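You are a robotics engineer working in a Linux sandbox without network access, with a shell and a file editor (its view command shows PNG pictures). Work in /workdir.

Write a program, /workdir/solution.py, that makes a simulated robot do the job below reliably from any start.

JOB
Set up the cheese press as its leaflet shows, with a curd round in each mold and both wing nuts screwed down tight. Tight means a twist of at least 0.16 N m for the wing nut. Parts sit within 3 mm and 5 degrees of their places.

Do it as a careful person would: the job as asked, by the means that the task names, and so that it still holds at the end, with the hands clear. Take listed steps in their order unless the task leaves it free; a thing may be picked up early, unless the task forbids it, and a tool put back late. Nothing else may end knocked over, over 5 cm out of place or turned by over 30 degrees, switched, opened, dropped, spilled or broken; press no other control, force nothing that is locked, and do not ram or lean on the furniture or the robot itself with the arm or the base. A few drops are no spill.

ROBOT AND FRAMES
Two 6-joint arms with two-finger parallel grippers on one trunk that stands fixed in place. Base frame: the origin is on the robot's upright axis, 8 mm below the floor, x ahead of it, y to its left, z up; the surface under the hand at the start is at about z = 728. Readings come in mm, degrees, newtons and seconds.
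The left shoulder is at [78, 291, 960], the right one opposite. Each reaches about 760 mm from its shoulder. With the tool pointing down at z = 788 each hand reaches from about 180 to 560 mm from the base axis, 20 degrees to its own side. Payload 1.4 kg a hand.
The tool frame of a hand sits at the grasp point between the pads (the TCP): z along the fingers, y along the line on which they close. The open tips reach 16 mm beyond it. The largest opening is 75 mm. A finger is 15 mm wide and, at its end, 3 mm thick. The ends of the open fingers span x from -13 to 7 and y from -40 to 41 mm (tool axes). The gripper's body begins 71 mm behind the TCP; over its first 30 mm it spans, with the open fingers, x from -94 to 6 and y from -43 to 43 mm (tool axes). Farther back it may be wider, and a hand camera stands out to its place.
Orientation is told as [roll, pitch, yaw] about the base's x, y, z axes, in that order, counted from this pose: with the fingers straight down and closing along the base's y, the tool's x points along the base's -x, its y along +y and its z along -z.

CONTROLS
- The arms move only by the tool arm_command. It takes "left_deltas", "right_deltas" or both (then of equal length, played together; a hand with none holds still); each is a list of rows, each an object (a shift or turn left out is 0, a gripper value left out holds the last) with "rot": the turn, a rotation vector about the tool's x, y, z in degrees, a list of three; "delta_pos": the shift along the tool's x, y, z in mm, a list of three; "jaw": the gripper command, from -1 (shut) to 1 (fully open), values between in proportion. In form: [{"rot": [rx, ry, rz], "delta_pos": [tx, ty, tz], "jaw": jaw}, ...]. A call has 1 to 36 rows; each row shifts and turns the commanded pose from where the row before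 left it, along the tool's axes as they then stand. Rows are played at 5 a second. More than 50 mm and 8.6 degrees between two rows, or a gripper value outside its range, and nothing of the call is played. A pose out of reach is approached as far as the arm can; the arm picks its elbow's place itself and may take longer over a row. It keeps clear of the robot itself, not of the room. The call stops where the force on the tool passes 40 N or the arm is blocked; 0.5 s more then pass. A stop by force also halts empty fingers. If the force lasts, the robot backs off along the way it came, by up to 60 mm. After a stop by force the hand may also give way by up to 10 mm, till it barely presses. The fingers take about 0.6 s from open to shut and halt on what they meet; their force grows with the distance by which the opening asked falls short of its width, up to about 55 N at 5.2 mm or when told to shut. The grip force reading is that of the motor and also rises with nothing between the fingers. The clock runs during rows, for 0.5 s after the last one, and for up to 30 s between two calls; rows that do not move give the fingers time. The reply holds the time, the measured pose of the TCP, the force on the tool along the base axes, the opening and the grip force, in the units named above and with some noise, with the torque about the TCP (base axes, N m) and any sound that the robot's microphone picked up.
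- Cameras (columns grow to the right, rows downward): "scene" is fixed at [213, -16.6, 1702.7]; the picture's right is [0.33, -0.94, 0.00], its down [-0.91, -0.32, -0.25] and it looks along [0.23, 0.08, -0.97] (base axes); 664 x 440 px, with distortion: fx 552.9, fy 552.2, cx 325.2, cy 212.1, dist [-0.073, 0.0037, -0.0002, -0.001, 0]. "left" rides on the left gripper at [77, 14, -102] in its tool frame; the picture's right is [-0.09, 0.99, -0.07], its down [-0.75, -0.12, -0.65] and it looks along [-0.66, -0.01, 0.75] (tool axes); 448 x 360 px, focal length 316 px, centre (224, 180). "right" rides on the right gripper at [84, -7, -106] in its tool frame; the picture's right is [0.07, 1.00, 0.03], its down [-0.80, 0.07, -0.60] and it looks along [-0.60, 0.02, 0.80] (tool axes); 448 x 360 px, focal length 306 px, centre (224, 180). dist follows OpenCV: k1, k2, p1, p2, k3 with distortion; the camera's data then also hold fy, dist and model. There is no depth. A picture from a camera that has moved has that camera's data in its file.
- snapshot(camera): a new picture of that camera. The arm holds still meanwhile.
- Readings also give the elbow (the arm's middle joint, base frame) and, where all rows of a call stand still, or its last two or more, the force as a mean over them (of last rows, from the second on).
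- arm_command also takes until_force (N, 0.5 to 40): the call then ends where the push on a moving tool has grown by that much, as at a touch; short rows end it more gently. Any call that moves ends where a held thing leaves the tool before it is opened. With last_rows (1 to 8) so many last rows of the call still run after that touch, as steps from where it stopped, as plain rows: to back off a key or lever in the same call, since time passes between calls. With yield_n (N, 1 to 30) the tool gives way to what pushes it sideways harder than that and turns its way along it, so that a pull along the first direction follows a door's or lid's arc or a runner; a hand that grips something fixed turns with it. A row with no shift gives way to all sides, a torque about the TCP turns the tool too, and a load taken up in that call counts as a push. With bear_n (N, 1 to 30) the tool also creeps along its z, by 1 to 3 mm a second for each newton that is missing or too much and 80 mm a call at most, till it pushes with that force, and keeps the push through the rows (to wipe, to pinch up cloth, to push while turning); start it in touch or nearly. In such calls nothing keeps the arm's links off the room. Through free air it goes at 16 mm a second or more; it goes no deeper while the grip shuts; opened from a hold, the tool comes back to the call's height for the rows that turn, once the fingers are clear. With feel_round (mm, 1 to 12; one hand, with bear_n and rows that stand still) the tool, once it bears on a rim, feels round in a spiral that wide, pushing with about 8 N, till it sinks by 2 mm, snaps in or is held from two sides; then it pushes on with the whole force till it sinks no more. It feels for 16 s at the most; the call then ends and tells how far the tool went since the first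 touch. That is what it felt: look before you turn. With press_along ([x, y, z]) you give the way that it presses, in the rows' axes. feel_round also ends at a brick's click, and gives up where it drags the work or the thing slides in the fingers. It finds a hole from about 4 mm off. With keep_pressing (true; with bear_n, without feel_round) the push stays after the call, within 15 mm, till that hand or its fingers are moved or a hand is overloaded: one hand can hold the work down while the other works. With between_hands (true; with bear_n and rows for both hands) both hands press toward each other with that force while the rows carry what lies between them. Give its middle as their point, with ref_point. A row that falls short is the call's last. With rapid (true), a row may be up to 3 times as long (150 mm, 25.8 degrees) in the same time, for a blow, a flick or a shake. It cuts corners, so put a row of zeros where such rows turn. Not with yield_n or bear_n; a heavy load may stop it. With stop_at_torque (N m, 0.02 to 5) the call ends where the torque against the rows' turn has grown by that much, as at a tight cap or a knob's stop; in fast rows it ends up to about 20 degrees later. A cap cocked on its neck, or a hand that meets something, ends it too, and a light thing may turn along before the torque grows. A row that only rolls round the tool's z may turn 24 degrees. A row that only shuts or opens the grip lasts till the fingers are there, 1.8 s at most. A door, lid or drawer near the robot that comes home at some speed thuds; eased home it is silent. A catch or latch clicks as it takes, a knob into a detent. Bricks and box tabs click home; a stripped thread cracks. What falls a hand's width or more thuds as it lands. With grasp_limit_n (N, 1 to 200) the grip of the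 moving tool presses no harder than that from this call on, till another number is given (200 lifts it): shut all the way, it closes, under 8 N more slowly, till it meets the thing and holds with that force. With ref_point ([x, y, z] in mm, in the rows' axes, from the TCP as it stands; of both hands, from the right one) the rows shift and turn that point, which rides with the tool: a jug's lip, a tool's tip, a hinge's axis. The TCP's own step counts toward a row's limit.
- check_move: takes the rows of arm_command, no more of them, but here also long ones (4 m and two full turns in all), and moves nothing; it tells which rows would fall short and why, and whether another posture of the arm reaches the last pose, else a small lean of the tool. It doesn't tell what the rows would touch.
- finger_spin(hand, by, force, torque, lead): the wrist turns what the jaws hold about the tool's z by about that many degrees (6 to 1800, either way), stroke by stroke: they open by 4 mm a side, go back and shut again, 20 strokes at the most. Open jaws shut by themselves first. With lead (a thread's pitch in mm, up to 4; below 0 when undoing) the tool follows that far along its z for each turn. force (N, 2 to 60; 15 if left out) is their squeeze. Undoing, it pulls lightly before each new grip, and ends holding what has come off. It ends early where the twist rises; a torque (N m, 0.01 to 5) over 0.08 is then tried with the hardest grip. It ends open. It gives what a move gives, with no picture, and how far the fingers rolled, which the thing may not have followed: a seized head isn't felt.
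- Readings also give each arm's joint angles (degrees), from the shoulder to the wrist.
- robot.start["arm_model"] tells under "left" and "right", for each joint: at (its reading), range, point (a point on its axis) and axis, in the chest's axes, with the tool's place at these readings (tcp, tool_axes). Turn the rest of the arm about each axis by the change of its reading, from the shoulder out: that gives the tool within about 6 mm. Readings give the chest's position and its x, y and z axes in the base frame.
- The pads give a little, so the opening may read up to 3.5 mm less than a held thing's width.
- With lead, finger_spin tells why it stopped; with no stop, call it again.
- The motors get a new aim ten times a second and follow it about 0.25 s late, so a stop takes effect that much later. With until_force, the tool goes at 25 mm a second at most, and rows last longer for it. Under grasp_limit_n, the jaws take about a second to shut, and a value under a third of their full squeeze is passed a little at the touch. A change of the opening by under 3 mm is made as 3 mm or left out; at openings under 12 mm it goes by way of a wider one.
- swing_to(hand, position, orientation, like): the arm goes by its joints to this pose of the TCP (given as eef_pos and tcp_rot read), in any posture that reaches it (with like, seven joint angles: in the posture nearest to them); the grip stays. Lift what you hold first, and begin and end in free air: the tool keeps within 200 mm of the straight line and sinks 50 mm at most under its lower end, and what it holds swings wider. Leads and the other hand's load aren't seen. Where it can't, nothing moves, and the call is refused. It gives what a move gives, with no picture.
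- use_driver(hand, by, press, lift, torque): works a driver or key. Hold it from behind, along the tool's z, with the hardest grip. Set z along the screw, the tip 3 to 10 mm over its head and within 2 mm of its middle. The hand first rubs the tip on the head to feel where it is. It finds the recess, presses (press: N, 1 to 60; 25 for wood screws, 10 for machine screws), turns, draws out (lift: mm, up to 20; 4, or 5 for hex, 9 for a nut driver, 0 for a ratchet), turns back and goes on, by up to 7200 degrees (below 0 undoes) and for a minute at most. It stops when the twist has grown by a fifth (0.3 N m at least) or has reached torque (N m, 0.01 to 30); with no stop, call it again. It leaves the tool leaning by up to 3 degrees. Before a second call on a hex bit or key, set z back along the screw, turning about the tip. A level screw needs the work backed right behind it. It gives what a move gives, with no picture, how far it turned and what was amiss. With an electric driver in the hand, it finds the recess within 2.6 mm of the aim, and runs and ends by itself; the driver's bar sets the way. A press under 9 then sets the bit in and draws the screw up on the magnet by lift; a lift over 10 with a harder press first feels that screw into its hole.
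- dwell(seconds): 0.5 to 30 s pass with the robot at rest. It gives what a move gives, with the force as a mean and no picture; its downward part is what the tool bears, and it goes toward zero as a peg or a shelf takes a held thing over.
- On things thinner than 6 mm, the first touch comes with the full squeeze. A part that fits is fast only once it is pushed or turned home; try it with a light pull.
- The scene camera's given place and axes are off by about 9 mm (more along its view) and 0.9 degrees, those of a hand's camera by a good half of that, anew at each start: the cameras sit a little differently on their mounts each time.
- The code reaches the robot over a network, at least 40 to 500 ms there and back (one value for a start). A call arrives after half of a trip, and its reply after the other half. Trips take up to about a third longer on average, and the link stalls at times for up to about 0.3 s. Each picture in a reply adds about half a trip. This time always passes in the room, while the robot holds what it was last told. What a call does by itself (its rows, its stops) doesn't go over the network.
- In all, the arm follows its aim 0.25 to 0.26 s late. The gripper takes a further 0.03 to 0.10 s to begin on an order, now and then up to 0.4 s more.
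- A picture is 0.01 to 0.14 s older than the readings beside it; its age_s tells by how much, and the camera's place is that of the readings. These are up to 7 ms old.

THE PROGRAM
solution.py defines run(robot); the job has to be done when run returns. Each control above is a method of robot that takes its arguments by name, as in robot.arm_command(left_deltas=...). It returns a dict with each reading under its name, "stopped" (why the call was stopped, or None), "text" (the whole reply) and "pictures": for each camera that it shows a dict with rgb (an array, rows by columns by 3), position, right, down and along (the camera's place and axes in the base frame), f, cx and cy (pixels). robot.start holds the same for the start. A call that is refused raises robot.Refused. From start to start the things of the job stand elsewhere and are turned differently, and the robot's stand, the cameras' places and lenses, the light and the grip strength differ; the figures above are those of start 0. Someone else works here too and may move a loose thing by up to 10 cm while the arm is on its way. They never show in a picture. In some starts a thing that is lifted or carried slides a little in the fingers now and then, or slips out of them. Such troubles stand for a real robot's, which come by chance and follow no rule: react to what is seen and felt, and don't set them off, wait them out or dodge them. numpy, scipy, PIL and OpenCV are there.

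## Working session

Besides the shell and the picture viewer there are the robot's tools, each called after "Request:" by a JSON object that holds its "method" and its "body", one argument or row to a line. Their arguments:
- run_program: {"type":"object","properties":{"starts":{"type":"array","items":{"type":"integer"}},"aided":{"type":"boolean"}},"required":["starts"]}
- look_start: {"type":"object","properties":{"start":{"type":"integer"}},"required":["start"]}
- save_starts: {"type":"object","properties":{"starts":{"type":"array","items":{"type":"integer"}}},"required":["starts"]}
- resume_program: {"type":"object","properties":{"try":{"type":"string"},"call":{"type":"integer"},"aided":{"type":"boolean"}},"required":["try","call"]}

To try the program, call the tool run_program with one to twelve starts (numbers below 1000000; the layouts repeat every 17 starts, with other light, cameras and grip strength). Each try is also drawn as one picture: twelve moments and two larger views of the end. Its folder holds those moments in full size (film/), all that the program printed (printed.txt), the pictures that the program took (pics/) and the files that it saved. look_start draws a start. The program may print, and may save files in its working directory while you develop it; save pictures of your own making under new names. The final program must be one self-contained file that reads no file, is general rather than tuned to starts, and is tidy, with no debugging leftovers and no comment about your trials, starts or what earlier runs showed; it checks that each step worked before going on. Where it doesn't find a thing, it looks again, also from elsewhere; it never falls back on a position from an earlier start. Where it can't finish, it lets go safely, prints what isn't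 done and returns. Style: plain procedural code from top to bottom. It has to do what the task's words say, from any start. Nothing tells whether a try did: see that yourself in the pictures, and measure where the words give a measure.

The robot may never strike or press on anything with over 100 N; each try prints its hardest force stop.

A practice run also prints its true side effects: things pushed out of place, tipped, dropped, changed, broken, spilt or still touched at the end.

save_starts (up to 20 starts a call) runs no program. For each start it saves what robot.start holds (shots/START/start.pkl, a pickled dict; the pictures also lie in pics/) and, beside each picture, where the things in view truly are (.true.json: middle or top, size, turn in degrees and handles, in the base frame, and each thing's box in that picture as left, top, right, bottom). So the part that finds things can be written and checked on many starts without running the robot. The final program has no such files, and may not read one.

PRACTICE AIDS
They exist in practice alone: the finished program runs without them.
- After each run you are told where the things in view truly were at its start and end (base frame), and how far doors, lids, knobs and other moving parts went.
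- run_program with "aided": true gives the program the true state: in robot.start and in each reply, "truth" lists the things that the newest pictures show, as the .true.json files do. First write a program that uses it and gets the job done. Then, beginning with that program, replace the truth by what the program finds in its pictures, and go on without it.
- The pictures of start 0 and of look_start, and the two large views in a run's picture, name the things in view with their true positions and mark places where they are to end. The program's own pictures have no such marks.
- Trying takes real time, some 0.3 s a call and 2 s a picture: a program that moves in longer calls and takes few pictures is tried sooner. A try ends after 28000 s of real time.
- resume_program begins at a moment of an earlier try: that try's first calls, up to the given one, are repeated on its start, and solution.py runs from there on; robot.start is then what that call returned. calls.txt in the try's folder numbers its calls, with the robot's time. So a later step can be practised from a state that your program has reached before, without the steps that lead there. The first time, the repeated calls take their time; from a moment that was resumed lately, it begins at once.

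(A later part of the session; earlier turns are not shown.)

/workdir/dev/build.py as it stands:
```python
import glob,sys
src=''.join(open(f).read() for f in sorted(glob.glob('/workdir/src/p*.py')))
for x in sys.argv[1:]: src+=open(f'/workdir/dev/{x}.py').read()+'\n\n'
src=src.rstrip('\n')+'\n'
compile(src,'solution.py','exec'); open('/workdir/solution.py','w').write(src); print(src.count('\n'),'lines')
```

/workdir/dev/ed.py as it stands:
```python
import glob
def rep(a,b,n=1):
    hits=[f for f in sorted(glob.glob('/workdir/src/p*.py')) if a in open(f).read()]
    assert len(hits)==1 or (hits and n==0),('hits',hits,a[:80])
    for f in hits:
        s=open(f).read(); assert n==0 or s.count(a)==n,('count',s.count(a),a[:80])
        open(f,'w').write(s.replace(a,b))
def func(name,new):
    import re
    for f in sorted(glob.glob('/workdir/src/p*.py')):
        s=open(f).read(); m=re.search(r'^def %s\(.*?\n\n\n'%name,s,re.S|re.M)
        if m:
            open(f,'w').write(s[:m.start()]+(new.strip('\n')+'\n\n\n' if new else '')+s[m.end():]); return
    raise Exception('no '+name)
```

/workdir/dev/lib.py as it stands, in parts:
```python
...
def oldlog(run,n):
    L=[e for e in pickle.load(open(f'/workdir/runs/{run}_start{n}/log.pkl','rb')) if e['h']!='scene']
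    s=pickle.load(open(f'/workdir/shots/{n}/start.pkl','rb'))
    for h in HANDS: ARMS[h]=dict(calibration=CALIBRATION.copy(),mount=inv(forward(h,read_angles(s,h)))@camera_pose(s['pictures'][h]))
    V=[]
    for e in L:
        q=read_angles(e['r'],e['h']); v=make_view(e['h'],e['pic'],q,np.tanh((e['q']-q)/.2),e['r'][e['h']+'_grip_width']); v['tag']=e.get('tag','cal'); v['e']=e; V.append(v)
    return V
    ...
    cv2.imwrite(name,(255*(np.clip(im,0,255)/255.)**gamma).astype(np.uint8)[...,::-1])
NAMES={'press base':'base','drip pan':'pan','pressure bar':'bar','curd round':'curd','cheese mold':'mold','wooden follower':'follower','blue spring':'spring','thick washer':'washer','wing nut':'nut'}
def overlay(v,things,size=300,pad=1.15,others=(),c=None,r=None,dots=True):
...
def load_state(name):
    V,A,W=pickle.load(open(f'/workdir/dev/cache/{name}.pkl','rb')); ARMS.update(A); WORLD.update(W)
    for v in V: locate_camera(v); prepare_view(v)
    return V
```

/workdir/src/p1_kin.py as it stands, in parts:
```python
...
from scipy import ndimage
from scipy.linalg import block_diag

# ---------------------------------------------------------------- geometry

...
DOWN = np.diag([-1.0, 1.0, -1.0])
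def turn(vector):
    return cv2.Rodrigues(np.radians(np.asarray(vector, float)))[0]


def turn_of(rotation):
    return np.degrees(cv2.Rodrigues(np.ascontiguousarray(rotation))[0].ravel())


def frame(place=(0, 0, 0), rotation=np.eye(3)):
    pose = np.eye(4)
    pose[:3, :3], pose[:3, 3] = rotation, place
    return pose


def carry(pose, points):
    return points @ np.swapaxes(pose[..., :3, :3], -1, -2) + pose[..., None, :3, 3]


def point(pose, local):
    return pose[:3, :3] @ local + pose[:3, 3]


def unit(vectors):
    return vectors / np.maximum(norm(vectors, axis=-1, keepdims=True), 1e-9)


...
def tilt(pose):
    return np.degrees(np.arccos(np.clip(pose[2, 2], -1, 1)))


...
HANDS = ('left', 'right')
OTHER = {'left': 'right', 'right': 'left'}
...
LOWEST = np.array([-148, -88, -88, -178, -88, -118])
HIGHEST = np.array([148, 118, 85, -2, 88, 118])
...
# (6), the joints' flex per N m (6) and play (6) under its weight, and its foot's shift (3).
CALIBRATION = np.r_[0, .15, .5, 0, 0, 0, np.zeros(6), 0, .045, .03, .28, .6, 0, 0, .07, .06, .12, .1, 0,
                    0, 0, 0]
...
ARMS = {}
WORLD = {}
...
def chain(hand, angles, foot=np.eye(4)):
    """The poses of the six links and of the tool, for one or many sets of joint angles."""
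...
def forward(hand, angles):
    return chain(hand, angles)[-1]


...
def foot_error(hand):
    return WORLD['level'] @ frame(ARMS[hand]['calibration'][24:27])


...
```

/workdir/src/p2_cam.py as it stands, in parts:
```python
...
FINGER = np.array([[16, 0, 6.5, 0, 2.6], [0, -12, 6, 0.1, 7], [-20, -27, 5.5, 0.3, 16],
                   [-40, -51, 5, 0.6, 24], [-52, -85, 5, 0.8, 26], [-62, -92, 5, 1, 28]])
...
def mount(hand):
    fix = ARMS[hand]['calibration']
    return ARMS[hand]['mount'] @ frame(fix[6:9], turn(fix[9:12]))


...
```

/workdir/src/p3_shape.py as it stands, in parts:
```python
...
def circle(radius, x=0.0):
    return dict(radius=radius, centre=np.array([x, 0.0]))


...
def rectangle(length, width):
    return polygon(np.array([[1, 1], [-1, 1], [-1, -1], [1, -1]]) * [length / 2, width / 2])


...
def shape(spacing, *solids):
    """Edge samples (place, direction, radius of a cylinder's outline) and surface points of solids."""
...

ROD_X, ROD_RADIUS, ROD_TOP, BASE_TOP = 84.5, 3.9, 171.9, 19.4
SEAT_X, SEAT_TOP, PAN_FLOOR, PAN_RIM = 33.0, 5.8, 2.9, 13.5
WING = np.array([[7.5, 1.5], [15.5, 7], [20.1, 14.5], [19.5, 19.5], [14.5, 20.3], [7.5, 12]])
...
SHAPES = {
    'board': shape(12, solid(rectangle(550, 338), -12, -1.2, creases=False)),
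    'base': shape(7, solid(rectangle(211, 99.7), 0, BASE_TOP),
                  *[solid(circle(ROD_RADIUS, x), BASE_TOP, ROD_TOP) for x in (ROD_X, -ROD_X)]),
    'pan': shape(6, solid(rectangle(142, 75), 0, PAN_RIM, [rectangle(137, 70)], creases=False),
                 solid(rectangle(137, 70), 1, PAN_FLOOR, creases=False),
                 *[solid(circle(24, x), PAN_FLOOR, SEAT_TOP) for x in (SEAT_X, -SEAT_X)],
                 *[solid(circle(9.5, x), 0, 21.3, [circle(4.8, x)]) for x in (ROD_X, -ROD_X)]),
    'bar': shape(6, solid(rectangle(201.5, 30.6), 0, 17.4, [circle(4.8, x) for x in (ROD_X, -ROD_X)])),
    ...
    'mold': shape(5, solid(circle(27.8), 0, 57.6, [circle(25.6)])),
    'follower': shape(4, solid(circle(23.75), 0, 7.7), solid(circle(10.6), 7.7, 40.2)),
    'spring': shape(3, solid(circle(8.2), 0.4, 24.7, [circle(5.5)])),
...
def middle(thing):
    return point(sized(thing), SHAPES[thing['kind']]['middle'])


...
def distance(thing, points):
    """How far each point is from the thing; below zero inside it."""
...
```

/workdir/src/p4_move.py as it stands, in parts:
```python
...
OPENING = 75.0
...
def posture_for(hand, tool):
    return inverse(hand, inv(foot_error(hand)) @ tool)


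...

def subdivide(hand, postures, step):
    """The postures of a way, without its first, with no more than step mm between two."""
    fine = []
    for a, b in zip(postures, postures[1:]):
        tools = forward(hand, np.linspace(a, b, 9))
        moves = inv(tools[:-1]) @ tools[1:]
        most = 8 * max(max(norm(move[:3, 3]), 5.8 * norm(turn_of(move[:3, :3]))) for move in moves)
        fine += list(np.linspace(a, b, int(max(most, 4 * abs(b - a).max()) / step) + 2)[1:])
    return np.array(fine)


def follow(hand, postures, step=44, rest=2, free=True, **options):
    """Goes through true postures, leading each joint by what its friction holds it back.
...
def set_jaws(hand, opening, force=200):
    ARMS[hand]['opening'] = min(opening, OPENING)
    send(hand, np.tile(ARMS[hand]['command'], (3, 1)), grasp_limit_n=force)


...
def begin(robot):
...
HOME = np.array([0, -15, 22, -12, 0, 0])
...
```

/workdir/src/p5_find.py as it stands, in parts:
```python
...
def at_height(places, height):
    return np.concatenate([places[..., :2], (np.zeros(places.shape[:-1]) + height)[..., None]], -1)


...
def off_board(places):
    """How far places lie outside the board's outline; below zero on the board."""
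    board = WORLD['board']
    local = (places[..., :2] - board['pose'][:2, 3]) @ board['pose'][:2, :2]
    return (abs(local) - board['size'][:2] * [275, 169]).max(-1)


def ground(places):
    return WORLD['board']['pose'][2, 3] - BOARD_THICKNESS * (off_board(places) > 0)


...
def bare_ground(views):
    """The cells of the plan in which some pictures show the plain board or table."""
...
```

```bash
cd /workdir && cat > src/p6_plan.py <<'EOF'
# ---------------------------------------------------------------- planning ways and grips

# Balls that cover an arm with some room to spare: link, place on it, radius.
ARM_BALLS = [*[(1, (0, 0, z), 55) for z in (130, 200, 264)], *[(2, (x, 0, 55), 48) for x in (40, 95, 150, 200, 245)],
             *[(3, (x, 0, -74), 42) for x in (0, 35, 65)], (3, (30, 0, -35), 42),
             *[(6, (-44, 0, z), 37) for z in (-100, -125, -150)],
             *[(6, (x, y, -74), 17) for x in np.linspace(-83, -9, 5) for y in np.linspace(-38, 38, 5)],
             *[(6, (x, 0, -125), 16) for x in (0, 20, 40, 60)]]
CAMERA_RADIUS = 25
PLATFORM_FRONT, PLATFORM_TOP, WIDEST = 135, 900, 475


def finger_balls(opening):
    balls = []
    for z in (14.7, 11, 6, 0, -8, -18, -30, -43, -54):
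        least, most, _, back = (np.interp(-z, -FINGER[:, 0], column) for column in FINGER.T[1:])
        count = 2 + int((most - least - back) / max(0.7 * back, 5))
        balls += [(x, side * (opening + back) / 2, z, back / 2) for side in (1, -1)
                  for x in np.linspace(least + back / 2, most - back / 2, count)]
    return np.array(balls)


def arm_balls(hand, postures, opening, loaded=True):
    """The places (posture, ball, xyz) and radii of balls that cover an arm and what it holds."""
    arm, links = ARMS[hand], chain(hand, postures, foot_error(hand))
    on_tool = [finger_balls(opening), [[*point(mount(hand), -8 * Z), CAMERA_RADIUS]]]
    if loaded and arm['held']:
        skin = carry(arm['hold'], SHAPES[arm['held']['kind']]['skin'] * arm['held']['size'])
        on_tool.append(np.c_[skin, np.zeros(len(skin))])
    on_tool = np.vstack(on_tool)
    places = [carry(links[link], np.array([place], float)) for link, place, _ in ARM_BALLS]
    return (np.concatenate([carry(links[6], on_tool[:, :3]), *places], -2),
            np.r_[on_tool[:, 3], [radius for _, _, radius in ARM_BALLS]])


def map_clutter(bare):
    """A cautious guess at the height of whatever stands beside and behind the board."""
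    board, points = WORLD['board'], at_height(PLAN, ground(PLAN) + 10)
    ahead = board['pose'][:2, 1] * np.sign(board['pose'][0, 1])
    behind = (PLAN - board['pose'][:2, 3]) @ ahead > -169 * board['size'][1]
    clutter = ndimage.binary_opening((bare < 0.15) & (off_board(PLAN) > 5) & behind, iterations=2)
    for thing in WORLD['things']:
        clutter &= distance(thing, points) > 25
    breadth = ndimage.maximum_filter(ndimage.distance_transform_edt(clutter), 25) * CELL
    WORLD['clutter'] = np.maximum(clutter * np.minimum(1.5 * breadth, 60), behind * (off_board(PLAN) - 130))


def clearance(hand, postures, opening, things, loaded=True, floor=1):
    """The least gap between the arm and its surroundings in each posture.

    Gaps to the ground count floor times, so that fingers which must go near it aren't held against a grip.
    """
    points, radii = arm_balls(hand, postures, opening, loaded)
    x, y, z = np.moveaxis(points, -1, 0)
    above = z - WORLD['board']['pose'][2, 3]
    cells = np.clip(((points[..., :2] - PLAN[0, 0]) / CELL).astype(int), 0, np.array(PLAN.shape[:2]) - 1)
    clutter = WORLD['clutter'][cells[..., 0], cells[..., 1]]
    gaps = np.min([floor * (np.minimum(np.maximum(above, off_board(points)), above + BOARD_THICKNESS) - radii),
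                   np.where(clutter > 0, above + BOARD_THICKNESS - clutter - radii, 99), WIDEST - abs(y) - radii,
                   np.maximum(x - PLATFORM_FRONT, z - PLATFORM_TOP) - radii], 0)
    for thing in things:
        near = norm(points - middle(thing), axis=-1) < SHAPES[thing['kind']]['reach'] + radii + 30
        gaps[near] = np.minimum(gaps[near], distance(thing, points[near]) - radii[np.nonzero(near)[1]])
    other = ARMS[OTHER[hand]]
    places, sizes = arm_balls(OTHER[hand], other['posture'], other['width'])
    places, sizes = np.vstack([places[:-len(ARM_BALLS):4], places[-len(ARM_BALLS) - 1:]]), np.r_[sizes[:-len(ARM_BALLS):4], sizes[-len(ARM_BALLS) - 1:]]
    near = ((points > places.min(0) - 140) & (points < places.max(0) + 140)).all(-1)
    gaps[near] = np.minimum(gaps[near], (cdist(points[near], places) - sizes).min(1) - radii[np.nonzero(near)[1]])
    return gaps.min(1)


def joint_room(postures):
    """How many degrees the joint nearest to its limit has left; below zero if out of reach."""
    room = np.minimum(postures - LOWEST, HIGHEST - postures).min(-1)
    return np.nan_to_num(np.minimum(room, (postures[..., 2] + 66) / 2), nan=-99)


def room(hand, postures):
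    return joint_room(postures - ARMS[hand]['calibration'][:6])


def lying_about():
    return [thing for thing in WORLD['things'] if all(thing is not arm['held'] for arm in ARMS.values())]


def travel(hand, goal, rest=2):
    """Takes the shortest of many ways to a posture that keeps clear of everything."""
    arm, chance = ARMS[hand], np.random.default_rng(0)
    start, ways = arm['posture'], [[]]
    for _ in range(400):
        marks = np.sort(chance.choice([0, 0, 0.2, 0.5, 0.8, 1, 1], chance.integers(1, 4)))
        stops = start + np.outer(marks, goal - start)
        inward, upward = chance.random((2, len(stops), 1)) ** 1.5
        stops += (HOME - stops) * [0, 1, 1, 1, 0.5, 0] * inward - upward * [0, 40, 0, 0, 0, 0]
        if room(hand, stops).min() > 0 and stops[:, 1].min() > -35:
            ways.append(list(stops))
    ways.sort(key=lambda way: sum(norm(step * [1, 1, 1, 0.7, 0.5, 0.3]) + 5 for step in np.diff([start, *way, goal], axis=0)))
    best, best_gap = [], -np.inf
    for way in ways:
        postures = np.vstack([start, subdivide(hand, [start, *way, goal], 20)])
        gaps = clearance(hand, postures, arm['width'], lying_about())
        gone = 5.0 * np.arange(len(gaps))
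        gap = (gaps - np.minimum(np.minimum(gaps[0] + gone, gaps[-1] + gone[::-1]) - 5, 22)).min()
        if gap > best_gap:
            best, best_gap = way, gap
        if gap >= 0:
            break
    if best_gap < -18:
        raise RuntimeError(f'no free way for the {hand} arm')
    stopped = follow(hand, [*np.repeat(best, 2, 0), goal], rest=rest)
    if stopped:
        raise RuntimeError(f'the {hand} arm was stopped: {stopped}')


def slide(hand, tool, step=12, **options):
    """Moves the tool to a pose along a straight line."""
    start = ARMS[hand]['tool']
    shift, rotation = tool[:3, 3] - start[:3, 3], turn_of(tool[:3, :3] @ start[:3, :3].T)
    count = 1 + int(max(norm(shift), 3 * norm(rotation)) / (0.9 * step))
    tools = [frame(start[:3, 3] + shift * part, turn(rotation * part) @ start[:3, :3])
             for part in np.linspace(0, 1, count + 1)[1:]]
    postures = posture_for(hand, np.array(tools))
    if room(hand, postures[-1]) < -4:
        raise RuntimeError(f'the {hand} arm does not reach')
    return follow(hand, postures[np.isfinite(postures).all(1)], step * 2, **options)


def grip_on(place, depth, spin, pitch):
    """A tool pose in a thing's frame that has a place between the fingers, depth mm past the TCP."""
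    return frame(place, turn(Z * spin) @ turn(Y * pitch) @ DOWN) @ frame([-np.interp(depth, [0, 13], [-2, 2]), 0, -depth])


def grips(kind):
    """The ways to hold a kind: the tool's pose in its frame, the width held, and a handicap."""
    spots = {'base': [((ROD_X, 0, z), -2, spin, 2 * ROD_RADIUS, 3 * abs(np.cos(np.radians(spin))))
                      for z in (110, 150) for spin in range(0, 360, 30)],
             'pan': [((x, 36.2, 10), 11, spin, 3, abs(x) / 8) for x in range(-32, 33, 8) for spin in (0, 180)],
             'bar': [((x, 0, 10), 8, 0, 30.6, abs(x) / 8) for x in (-24, -12, 0, 12, 24)],
             'curd': [((0, 0, 22), 6, 0, 46, 0), ((0, 0, 22), 12, 0, 46, 2)],
             'mold': [((0, 0, 46), 6, 0, 55.7, 0), ((0, 0, 32), 8, 0, 55.7, 2)],
             'follower': [((0, 0, 32), 7, 0, 22, 0)], 'spring': [((0, 0, 15), 8, 0, 17, 0), ((0, 0, 15), 12, 0, 17, 2)],
             'washer': [((0, 0, 5.2), 12.5, 0, 24, 0)],
             'nut': [((0, 0, 5.5), 12.5, 0, 15.5, 0), ((0, 0, 16), 7, 90, 40, 3), ((0, 0, 16), 12, 90, 40, 4)]}[kind]
    steepest = {'pan': 30, 'bar': 40, 'washer': 50, 'base': 80}.get(kind, 110)
    found = [(grip_on(np.array(place) * WORLD['scale'], depth, spin, pitch), width * WORLD['scale'],
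              handicap + abs(pitch) / (30 if kind == 'base' else 10))
             for place, depth, spin, width, handicap in spots for pitch in range(-steepest, steepest + 1, 10)]
    return [np.array(column) for column in zip(*found)]


def symmetries(thing):
    """The turns in its own frame that leave a thing looking the same."""
    kind, centre = thing['kind'], SHAPES[thing['kind']]['middle'] * Z * thing['size']
    spins = range(0, 360, 15 if RESTS[kind][0] is STANDING else 180)
    flips = (0, 180) if kind in ('bar', 'curd', 'mold', 'spring', 'washer') else (0,)
    return np.array([frame(centre, turn(Z * spin) @ turn(X * flip)) @ frame(-centre) for flip in flips for spin in spins])


def way_out(tools):
    """The direction in which open fingers leave a thing: between upward and backward."""
    closing = tools[..., :3, 1]
    return unit(Z - closing * closing[..., 2:] - tools[..., :3, 2])


def shifted(poses, shift):
    moved = poses.copy()
    moved[..., :3, 3] += shift
    return moved


def rate_tools(hand, tools, shifts, opening, things):
    """How good each tool pose is, when the hand must also pass through its shifted copies."""
    postures = np.array([posture_for(hand, shifted(tools, shift)) for shift in shifts])
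    spare = room(hand, postures).min(0)
    worth, gaps = np.full(len(tools), -np.inf), np.where(spare > 0, 6.0, -1)
    for stage in postures:
        if (gaps > 0).any():
            gaps[gaps > 0] = np.minimum(gaps[gaps > 0], clearance(hand, stage[gaps > 0], opening, things, False, 4))
    good = gaps > 0
    worth[good] = (-12 / (gaps + 1) - 12 / (np.minimum(spare, 12) + 2) - abs(postures[0, :, 5]) / 120)[good]
    return worth


def rate_grips(hand, thing, poses, heights, slack, things):
    """For each grip on a thing at any of these poses: the best tool pose and its worth.

    The fingers stand open by slack; the hand comes from the given heights, or along its way out if none.
    """
    holds, widths, _ = grips(thing['kind'])
    copies = (np.array(poses)[:, None] @ symmetries(thing)).reshape(-1, 4, 4)
    tools = copies @ holds[:, None]
    worth = np.full(tools.shape[:2], -np.inf)
    for width in np.unique(widths):
        chosen = (widths == width)[:, None] & (tools[..., 2, 2] < -0.1)
        shifts = [Z * height for height in heights] or [way_out(tools[chosen]) * back for back in (0, 15, 45)]
        worth[chosen] = rate_tools(hand, tools[chosen], shifts, min(width + slack, OPENING), things)
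    return tools[np.arange(len(tools)), worth.argmax(1)], worth.max(1)


EOF
cd dev; python - <<'EOF'
from ed import *
rep("from scipy.linalg import block_diag\n","from scipy.linalg import block_diag\nfrom scipy.spatial.distance import cdist\n")
rep("84.5, 3.9, 171.9, 19.4","84.4, 3.3, 171.5, 25.0")
rep("33.0, 5.8, 2.9, 13.5","33.5, 5.0, 3.0, 14.0")
rep("rectangle(142, 75), 0, PAN_RIM, [rectangle(137, 70)]","rectangle(144, 75), 0, PAN_RIM, [rectangle(138.4, 69.4)]")
rep("rectangle(137, 70), 1","rectangle(138.4, 69.4), 1")
rep("circle(24, x), PAN","circle(24.6, x), PAN")
rep("circle(4.8, x)","circle(4, x)",2)
rep("rectangle(211, 99.7)","rectangle(210.2, 99)")
rep("circle(10.6), 7.7, 40.2","circle(11), 7.7, 39.6")
rep("def subdivide(hand, postures, step):","def subdivide(hand, postures, step):")
rep("""        most = 8 * max(max(norm(move[:3, 3]), 5.8 * norm(turn_of(move[:3, :3]))) for move in moves)
""","""        turns = np.degrees(norm(moves[:, :3, :3] - np.eye(3), axis=(1, 2)) / np.sqrt(2))
        most = 8 * max(norm(moves[:, :3, 3], axis=1).max(), 5.8 * turns.max())
""")
rep("CALIBRATION = np.r_[0, .15, .5,","CALIBRATION = np.r_[0, -.6, .5,")
EOF
cat > t10.py <<'EOF'
from lib import *
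import warnings; warnings.simplefilter('ignore')
for n in map(int,sys.argv[1:]):
    V=load_state(f'd{n}'); map_clutter(bare_ground(V)); s=''
    for h in HANDS: ARMS[h]['posture']=HOME*1.
    for th in WORLD['things']:
        t0=time.time(); th['pose'][2,3]-=6*(th['kind']=='base'); R=[]
        for h in HANDS:
            T,w=rate_grips(h,th,[th['pose']],(),14,WORLD['things']); w=w-grips(th['kind'])[2]; i=w.argmax(); R.append((w[i],180-tilt(T[i]),i))
        w,t,i=max(R)
        if w<-4.5: s+=' %s%s %.1f/%.0f/%d'%(th['kind'],middle(th)[:2].astype(int),w,t,i)
    print(n,s)
for r in (150,200,250,300,350,400,425,450,475):
    print(r,[int((room('left',posture_for('left',np.array([frame([60+r,300,z],turn(Z*a)@DOWN) for a in range(0,360,5)])))>0).sum()*5) for z in (750,800,900,920,940,960)])
EOF
time python t10.py 102 103 104 105 106 107 108 109 110 111 112 113
```

```text
102  pan[338  13] -5.2/1/59 mold[565 198] -5.6/15/8 mold[ 550 -151] -6.6/18/7 follower[556 106] -6.6/24/7 nut[234 136] -17.3/10/67
103  pan[416  89] -5.2/1/66 bar[308 100] -8.8/30/25 mold[654 306] -5.6/33/8 mold[ 692 -147] -9.7/50/4 follower[ 587 -188] -4.6/21/9 nut[582 224] -inf/93/0
104  pan[468  56] -5.9/1/66 mold[ 636 -126] -6.6/36/7 mold[707 274] -8.9/44/5 spring[642 159] -inf/111/0 nut[ 341 -156] -14.7/8/49 nut[429 158] -11.7/41/62
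105  pan[331  29] -5.5/0/59 mold[556 215] -5.6/16/8 follower[ 188 -112] -4.9/14/13 spring[182 -24] -inf/90/0 washer[171 233] -inf/51/0 nut[ 302 -180] -inf/87/0 nut[544 283] -inf/99/0
106  pan[405 102] -5.3/2/66 mold[607 287] -5.6/26/8 mold[665 -97] -9.6/48/4 follower[659  54] -inf/87/0 nut[565 316] -inf/102/0
107  base[637  30] -4.5/40/55 pan[443 -56] -7.5/1/59 bar[393  -3] -inf/40/0 mold[621 -80] -6.6/39/7 mold[ 649 -237] -6.6/37/7 washer[427 169] -6.2/2/5 nut[309 186] -13.7/29/51
108  pan[369 -24] -5.2/0/59 curd[ 218 -181] -6.7/21/15 curd[625  39] -7.8/41/16 nut[450  24] -inf/74/0
109  pan[440  17] -5.3/1/66 bar[366  -6] -8.3/20/24 curd[724  68] -inf/93/0 mold[ 663 -226] -6.6/40/7 nut[375 213] -13.9/18/50 nut[ 400 -271] -6.9/6/33
110  pan[385 -25] -5.3/1/59 bar[286 -12] -5.7/2/22 mold[ 594 -205] -6.6/27/7 nut[ 301 -255] -5.8/20/9 nut[290 117] -inf/91/0
111  base[ 633 -160] -5.1/70/52 pan[ 438 -115] -5.4/1/59 bar[347 -88] -9.2/30/25 mold[600 102] -5.6/29/8 mold[ 632 -341] -5.6/27/8 washer[388  75] -5.1/2/5 washer[ 359 -298] -8.1/2/5 nut[660  10] -inf/89/0 nut[ 355 -330] -15.5/9/65
112  base[648 -47] -4.5/40/55 pan[464 -90] -5.4/1/59 bar[371 -86] -8.1/30/25 mold[651 117] -6.6/37/7 mold[ 659 -261] -6.6/38/7 washer[ 370 -264] -10.2/4/5 nut[448 150] -11.0/52/61 nut[ 358 -337] -inf/105/0
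113  pan[474   3] -5.5/1/66 bar[376   8] -13.5/30/25 mold[684 198] -6.7/40/7 washer[ 352 -194] -10.5/3/5 nut[570 242] -14.0/23/64
150 [265, 265, 265, 265, 265, 265]
200 [260, 260, 255, 255, 255, 255]
250 [255, 255, 255, 255, 255, 255]
300 [250, 250, 250, 250, 250, 250]
350 [250, 250, 250, 250, 250, 250]
400 [245, 245, 245, 245, 245, 245]
425 [245, 245, 245, 245, 190, 120]
450 [245, 245, 210, 150, 100, 50]
475 [245, 245, 110, 70, 30, 0]
real	0m15.402s
user	0m14.681s
sys	0m0.684s
```

```bash
cd /workdir && cat > dev/x3.py <<'EOF'
def run(robot):
    begin(robot); h='left'
    for k in HANDS: follow(k,[HOME*1.])
    def test(p,yaw,pitch=0):
        R=turn(Z*yaw)@turn(Y*pitch)@DOWN
        A=frame((260,p[1],960),R); B=frame((260,p[1],p[2]),R)
        Ts=[A,B]+[frame((x,p[1],p[2]),R) for x in range(250,40,-7)]
        P=np.array([forward(h,ARMS[h]['command'])]+Ts); D=inv(P[:-1])@P[1:]
        r=robot.check_move(left_deltas=[dict(delta_pos=d[:3,3].tolist(),rot=turn_of(d[:3,:3]).tolist()) for d in D])
        print(p,yaw,pitch,r['text'][:230].replace('\n',' '))
    for y in (0,150,300,400):
        for z in (735,830):
            for yaw in (0,-90): test((0,y,z),yaw)
EOF
python dev/build.py x3 rec
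```

```text
1211 lines
```

Request:
{"method": "run_program", "body": {
  "starts": [105],
  "aided": true
}}

```text
start 105: the program ran to its end; ended at 7 s after 18 calls; force stops 0; side effects: none; picture: runs/011_start105/film.png
truly, at the start (base frame, mm): press base middle [504.0, 45.0, 818.0], turned -68.0 degrees; drip pan middle [330.0, 30.0, 744.0], turned 92.0 degrees; pressure bar middle [256.0, 52.0, 742.0], turned 93.0 degrees; curd round middle [277.0, 253.0, 752.0], turned 2.0 degrees; cheese mold middle [554.0, 217.0, 756.0], turned -12.0 degrees; wooden follower middle [300.0, -128.0, 754.0], turned 52.0 degrees; blue spring middle [181.0, -24.0, 730.0], turned -83.0 degrees; curd round middle [399.0, 189.0, 752.0], turned 73.0 degrees; cheese mold middle [524.0, -192.0, 762.0], turned -99.0 degrees; wooden follower middle [184.0, -112.0, 747.0], turned 87.0 degrees; blue spring middle [262.0, -102.0, 746.0], turned -92.0 degrees; thick washer middle [267.0, -171.0, 738.0], turned -131.0 degrees; wing nut middle [543.0, 284.0, 730.0], turned -102.0 degrees; wing nut middle [302.0, -180.0, 742.0], turned 94.0 degrees; blue work board middle [367.0, 48.0, 728.0], turned -88.0 degrees; napkin middle [294.0, -336.0, 743.0], its own corners [[360.0, -265.0, 727.0], [203.0, -277.0, 738.0], [253.0, -408.0, 727.0], [383.0, -416.0, 730.0]], 26% lying open
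truly, at the end (base frame, mm): press base middle [504.0, 45.0, 818.0], turned -68.0 degrees; drip pan middle [330.0, 30.0, 744.0], turned 92.0 degrees; pressure bar middle [256.0, 52.0, 742.0], turned 93.0 degrees; curd round middle [277.0, 253.0, 752.0], turned 2.0 degrees; cheese mold middle [554.0, 217.0, 756.0], turned -12.0 degrees; wooden follower middle [300.0, -128.0, 754.0], turned 52.0 degrees; blue spring middle [181.0, -24.0, 730.0], turned -83.0 degrees; curd round middle [399.0, 189.0, 752.0], turned 73.0 degrees; cheese mold middle [524.0, -192.0, 762.0], turned -99.0 degrees; wooden follower middle [184.0, -112.0, 747.0], turned 87.0 degrees; blue spring middle [262.0, -102.0, 746.0], turned -92.0 degrees; thick washer middle [267.0, -171.0, 738.0], turned -131.0 degrees; wing nut middle [543.0, 284.0, 730.0], turned -102.0 degrees; wing nut middle [302.0, -180.0, 742.0], turned 94.0 degrees; napkin middle [294.0, -336.0, 743.0], its own corners [[360.0, -265.0, 727.0], [203.0, -277.0, 738.0], [253.0, -408.0, 727.0], [383.0, -416.0, 730.0]], 26% lying open; bread basket middle [293.0, -338.0, 739.0], turned -88.0 degrees
ft hand would fall short: row 15, 16, 17, 18, 19, 20, 21, 22, 23, 24, 25, 26, 27, 28, 29, 30, 31, 32 (row 15: the arm would meet the robot's body; short by 6.0 mm and 0.0 degrees; no clear posture reaches the last pose from here
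(0, 150, 830) -90 0 left hand would fall short: row 9, 10, 11, 12, 13, 14, 15, 16, 17, 18, 19, 20, 21, 22, 23, 24, 25, 26, 27, 28, 29, 30, 31, 32 (row 9: the arm would meet the robot's body; short by 8.0 mm and 0.0 degrees; no clear posture reaches t
(0, 300, 735) 0 0 left hand would fall short: row 2, 3, 4, 5, 6, 7, 8, 9, 10, 11, 12, 13, 14, 15, 16, 17, 18, 19, 20, 21, 22, 23, 24, 25, 26, 27, 28, 29, 30, 31, 32 (row 2: the arm would meet the robot's body; short by 6.0 mm and 0.0 degrees; no cl
(0, 300, 735) -90 0 left hand would fall short: row 7, 8, 9, 10, 11, 12, 13, 14, 15, 16, 17, 18, 19, 20, 21, 22, 23, 24, 25, 26, 27, 28, 29, 30, 31, 32 (row 7: the arm would meet the robot's body; short by 6.0 mm and 0.0 degrees; no clear posture rea
(0, 300, 830) 0 0 left hand would fall short: row 7, 8, 9, 10, 11, 12, 13, 14, 15, 16, 17, 18, 19, 20, 21, 22, 23, 24, 25, 26, 27, 28, 29, 30, 31, 32 (row 7: the arm would meet the robot's body; short by 7.0 mm and 0.0 degrees; no clear posture rea
(0, 300, 830) -90 0 left hand would fall short: row 9, 10, 11, 12, 13, 14, 15, 16, 17, 18, 19, 20, 21, 22, 23, 24, 25, 26, 27, 28, 29, 30, 31, 32 (row 9: the arm would meet the robot's body; short by 8.0 mm and 0.0 degrees; no clear posture reaches t
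(0, 400, 735) 0 0 left hand would fall short: row 2, 3, 4, 5, 6, 7, 8, 9, 10, 11, 12, 13, 14, 15, 16, 17, 18, 19, 20, 21, 22, 23, 24, 25, 26, 27, 28, 29, 30, 31, 32 (row 2: the arm would meet the robot's body; short by 10.0 mm and 0.0 degrees; no c
(0, 400, 735) -90 0 left hand would fall short: row 7, 8, 9, 10, 11, 12, 13, 14, 15, 16, 17, 18, 19, 20, 21, 22, 23, 24, 25, 26, 27, 28, 29, 30, 31, 32 (row 7: the arm would meet the robot's body; short by 6.0 mm and 0.0 degrees; no clear posture rea
(0, 400, 830) 0 0 left hand would fall short: row 15, 16, 17, 18, 19, 20, 21, 22, 23, 24, 25, 26, 27, 28, 29, 30, 31, 32 (row 15: the arm would meet the robot's body; short by 5.0 mm and 0.0 degrees; no clear posture reaches the last pose from here
(0, 400, 830) -90 0 left hand would fall short: row 9, 10, 11, 12, 13, 14, 15, 16, 17, 18, 19, 20, 21, 22, 23, 24, 25, 26, 27, 28, 29, 30, 31, 32 (row 9: the arm would meet the robot's body; short by 8.0 mm and 0.0 degrees; no clear posture reaches t
real 8 s, robot 8 s
```

```bash
cd /workdir && cat $(ls -d runs/* | tail -1)/printed.txt | cut -c1-200 | head -11; python -c "
import cv2,glob
im=cv2.imread(sorted(glob.glob('runs/*105/film.png'))[0]); print(im.shape); cv2.imwrite('dev/v.png',im[im.shape[0]//2:])"
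```

```text
(0, 0, 735) 0 0 left hand would fall short: row 2, 3, 4, 5, 6, 7, 8, 9, 10, 11, 12, 13, 14, 15, 16, 17, 18, 19, 20, 21, 22, 23, 24, 25, 26, 27, 28, 29, 30, 31, 32 (row 2: the arm would meet the robot'
(0, 0, 735) -90 0 left hand would fall short: row 7, 8, 9, 10, 11, 12, 13, 14, 15, 16, 17, 18, 19, 20, 21, 22, 23, 24, 25, 26, 27, 28, 29, 30, 31, 32 (row 7: the arm would meet the robot's body; short
(0, 0, 830) 0 0 left hand would fall short: row 15, 16, 17, 18, 19, 20, 21, 22, 23, 24, 25, 26, 27, 28, 29, 30, 31, 32 (row 15: the arm would meet the robot's body; short by 6.0 mm and 0.0 degrees; no
(0, 0, 830) -90 0 left hand would fall short: row 9, 10, 11, 12, 13, 14, 15, 16, 17, 18, 19, 20, 21, 22, 23, 24, 25, 26, 27, 28, 29, 30, 31, 32 (row 9: the arm would meet the robot's body; short by 8.
(0, 150, 735) 0 0 left hand would fall short: row 2, 3, 4, 5, 6, 7, 8, 9, 10, 11, 12, 13, 14, 15, 16, 17, 18, 19, 20, 21, 22, 23, 24, 25, 26, 27, 28, 29, 30, 31, 32 (row 2: the arm would meet the robo
(0, 150, 735) -90 0 left hand would fall short: row 7, 8, 9, 10, 11, 12, 13, 14, 15, 16, 17, 18, 19, 20, 21, 22, 23, 24, 25, 26, 27, 28, 29, 30, 31, 32 (row 7: the arm would meet the robot's body; sho
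(0, 150, 830) 0 0 left hand would fall short: row 15, 16, 17, 18, 19, 20, 21, 22, 23, 24, 25, 26, 27, 28, 29, 30, 31, 32 (row 15: the arm would meet the robot's body; short by 6.0 mm and 0.0 degrees; 
(0, 150, 830) -90 0 left hand would fall short: row 9, 10, 11, 12, 13, 14, 15, 16, 17, 18, 19, 20, 21, 22, 23, 24, 25, 26, 27, 28, 29, 30, 31, 32 (row 9: the arm would meet the robot's body; short by 
(0, 300, 735) 0 0 left hand would fall short: row 2, 3, 4, 5, 6, 7, 8, 9, 10, 11, 12, 13, 14, 15, 16, 17, 18, 19, 20, 21, 22, 23, 24, 25, 26, 27, 28, 29, 30, 31, 32 (row 2: the arm would meet the robo
(0, 300, 735) -90 0 left hand would fall short: row 7, 8, 9, 10, 11, 12, 13, 14, 15, 16, 17, 18, 19, 20, 21, 22, 23, 24, 25, 26, 27, 28, 29, 30, 31, 32 (row 7: the arm would meet the robot's body; sho
(0, 300, 830) 0 0 left hand would fall short: row 7, 8, 9, 10, 11, 12, 13, 14, 15, 16, 17, 18, 19, 20, 21, 22, 23, 24, 25, 26, 27, 28, 29, 30, 31, 32 (row 7: the arm would meet the robot's body; short
(1000, 1280, 3)
```

View /workdir/dev/v.png

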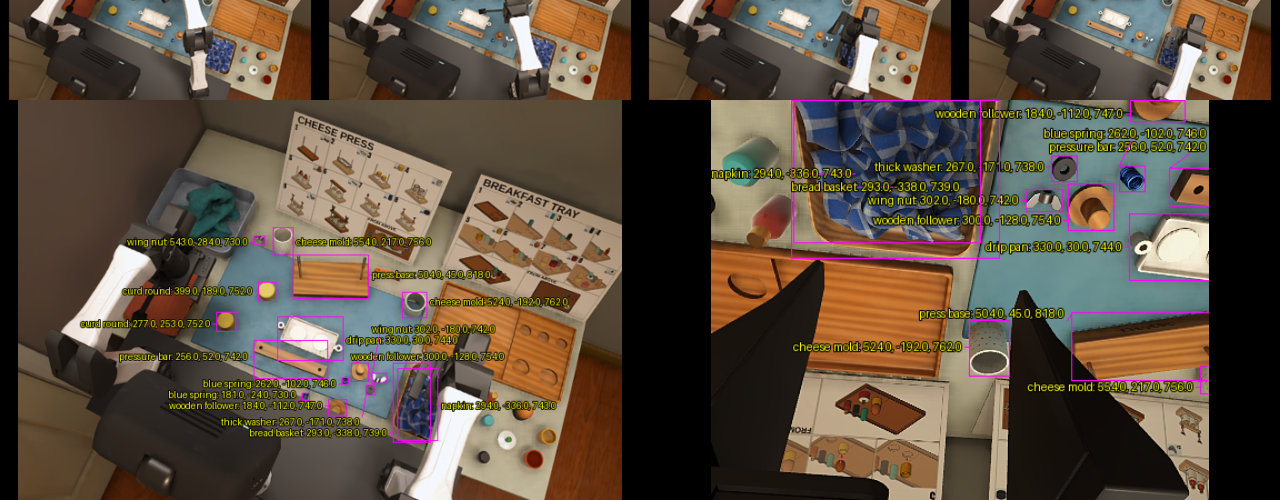

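```bash
cd /workdir && cat > dev/x3.py <<'EOF'
def run(robot):
    import re
    begin(robot); h='left'
    for k in HANDS: follow(k,[HOME*1.])
    set_jaws(h,0)
    def test(p,d,yaw,pitch=0):
        R=turn(Z*yaw)@turn(Y*pitch)@DOWN; p=np.array(p,float)
        Ts=[frame((300,p[1],880),turn(Z*yaw)@DOWN)]+[frame(p+d*5*k,R) for k in range(34)]
        P=np.array([forward(h,ARMS[h]['command'])]+Ts); D=inv(P[:-1])@P[1:]
        r=robot.check_move(left_deltas=[dict(delta_pos=d[:3,3].tolist(),rot=turn_of(d[:3,:3]).tolist()) for d in D])
        m=re.search(r'\(row (\d+): (.*?); short by ([\d.]+)',r['text'])
        print(p.astype(int),yaw,pitch,(p+d*(5*(int(m[1])-2)-float(m[3])),m[2][-12:]) if m else 'free')
    for z in (640,680,700,720,740,760,780,800,820,840,860): test((230,150,z),-X,0,60)
    for x in (140,100): test((x,150,930),-Z,-60)
    for z in (735,750,765,780,800): test((300,150,z),-X,0)
    for z in (735,): test((300,150,z),-X,-90)
    for z in (880,960): test((250,0,z),-X,0); test((250,300,z),-X,0)
EOF
python dev/build.py x3 rec
```

```text
1215 lines
```

Request:
{"method": "run_program", "body": {
  "starts": [105],
  "aided": true
}}

```text
start 105: the program ran to its end; ended at 9 s after 26 calls; force stops 0; side effects: none; picture: runs/012_start105/film.png
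truly, at the start (base frame, mm): press base middle [504.0, 45.0, 818.0], turned -68.0 degrees; drip pan middle [330.0, 30.0, 744.0], turned 92.0 degrees; pressure bar middle [256.0, 52.0, 742.0], turned 93.0 degrees; curd round middle [277.0, 253.0, 752.0], turned 2.0 degrees; cheese mold middle [554.0, 217.0, 756.0], turned -12.0 degrees; wooden follower middle [300.0, -128.0, 754.0], turned 52.0 degrees; blue spring middle [181.0, -24.0, 730.0], turned -83.0 degrees; curd round middle [399.0, 189.0, 752.0], turned 73.0 degrees; cheese mold middle [524.0, -192.0, 762.0], turned -99.0 degrees; wooden follower middle [184.0, -112.0, 747.0], turned 87.0 degrees; blue spring middle [262.0, -102.0, 746.0], turned -92.0 degrees; thick washer middle [267.0, -171.0, 738.0], turned -131.0 degrees; wing nut middle [543.0, 284.0, 730.0], turned -102.0 degrees; wing nut middle [302.0, -180.0, 742.0], turned 94.0 degrees; blue work board middle [367.0, 48.0, 728.0], turned -88.0 degrees; napkin middle [294.0, -336.0, 743.0], its own corners [[360.0, -265.0, 727.0], [203.0, -277.0, 738.0], [253.0, -408.0, 727.0], [383.0, -416.0, 730.0]], 26% lying open
truly, at the end (base frame, mm): press base middle [504.0, 45.0, 818.0], turned -68.0 degrees; drip pan middle [330.0, 30.0, 744.0], turned 92.0 degrees; pressure bar middle [256.0, 52.0, 742.0], turned 93.0 degrees; curd round middle [277.0, 253.0, 752.0], turned 2.0 degrees; cheese mold middle [554.0, 217.0, 756.0], turned -12.0 degrees; wooden follower middle [300.0, -128.0, 754.0], turned 52.0 degrees; blue spring middle [181.0, -24.0, 730.0], turned -83.0 degrees; curd round middle [399.0, 189.0, 752.0], turned 73.0 degrees; cheese mold middle [524.0, -192.0, 762.0], turned -99.0 degrees; wooden follower middle [184.0, -112.0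, 747.0], turned 87.0 degrees; blue spring middle [262.0, -102.0, 746.0], turned -92.0 degrees; thick washer middle [267.0, -171.0, 738.0], turned -131.0 degrees; wing nut middle [543.0, 284.0, 730.0], turned -102.0 degrees; wing nut middle [302.0, -180.0, 742.0], turned 94.0 degrees; napkin middle [294.0, -336.0, 743.0], its own corners [[360.0, -265.0, 727.0], [203.0, -277.0, 738.0], [253.0, -408.0, 727.0], [383.0, -416.0, 730.0]], 26% lying open; bread basket middle [293.0, -338.0, 739.0], turned -88.0 degrees
[230 150 640] 0 60 free
[230 150 680] 0 60 (array([116., 150., 680.]), "robot's body")
[230 150 700] 0 60 (array([116., 150., 700.]), "robot's body")
[230 150 720] 0 60 (array([116., 150., 720.]), "robot's body")
[230 150 740] 0 60 (array([ 93., 150., 740.]), "robot's body")
[230 150 760] 0 60 (array([120., 150., 760.]), "robot's body")
[230 150 780] 0 60 (array([156., 150., 780.]), "robot's body")
[230 150 800] 0 60 (array([182., 150., 800.]), "robot's body")
[230 150 820] 0 60 (array([182., 150., 820.]), "robot's body")
[230 150 840] 0 60 (array([236., 150., 840.]), 'he shoulder)')
[230 150 860] 0 60 (array([239., 150., 860.]), 'he shoulder)')
[140 150 930] -60 0 (array([140., 150., 876.]), "robot's body")
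[100 150 930] -60 0 (array([100., 150., 887.]), "robot's body")
[300 150 735] 0 0 (array([267., 150., 735.]), "robot's body")
[300 150 750] 0 0 (array([254., 150., 750.]), "robot's body")
[300 150 765] 0 0 (array([171., 150., 765.]), "robot's body")
[300 150 780] 0 0 (array([171., 150., 780.]), "robot's body")
[300 150 800] 0 0 (array([171., 150., 800.]), "robot's body")
[300 150 735] -90 0 (array([206., 150., 735.]), "robot's body")
[250   0 880] 0 0 free
[250 300 880] 0 0 (array([221., 300., 880.]), "robot's body")
[250   0 960] 0 0 free
[250 300 960] 0 0 (array([148., 300., 960.]), "robot's body")
real 10 s, robot 10 s
```

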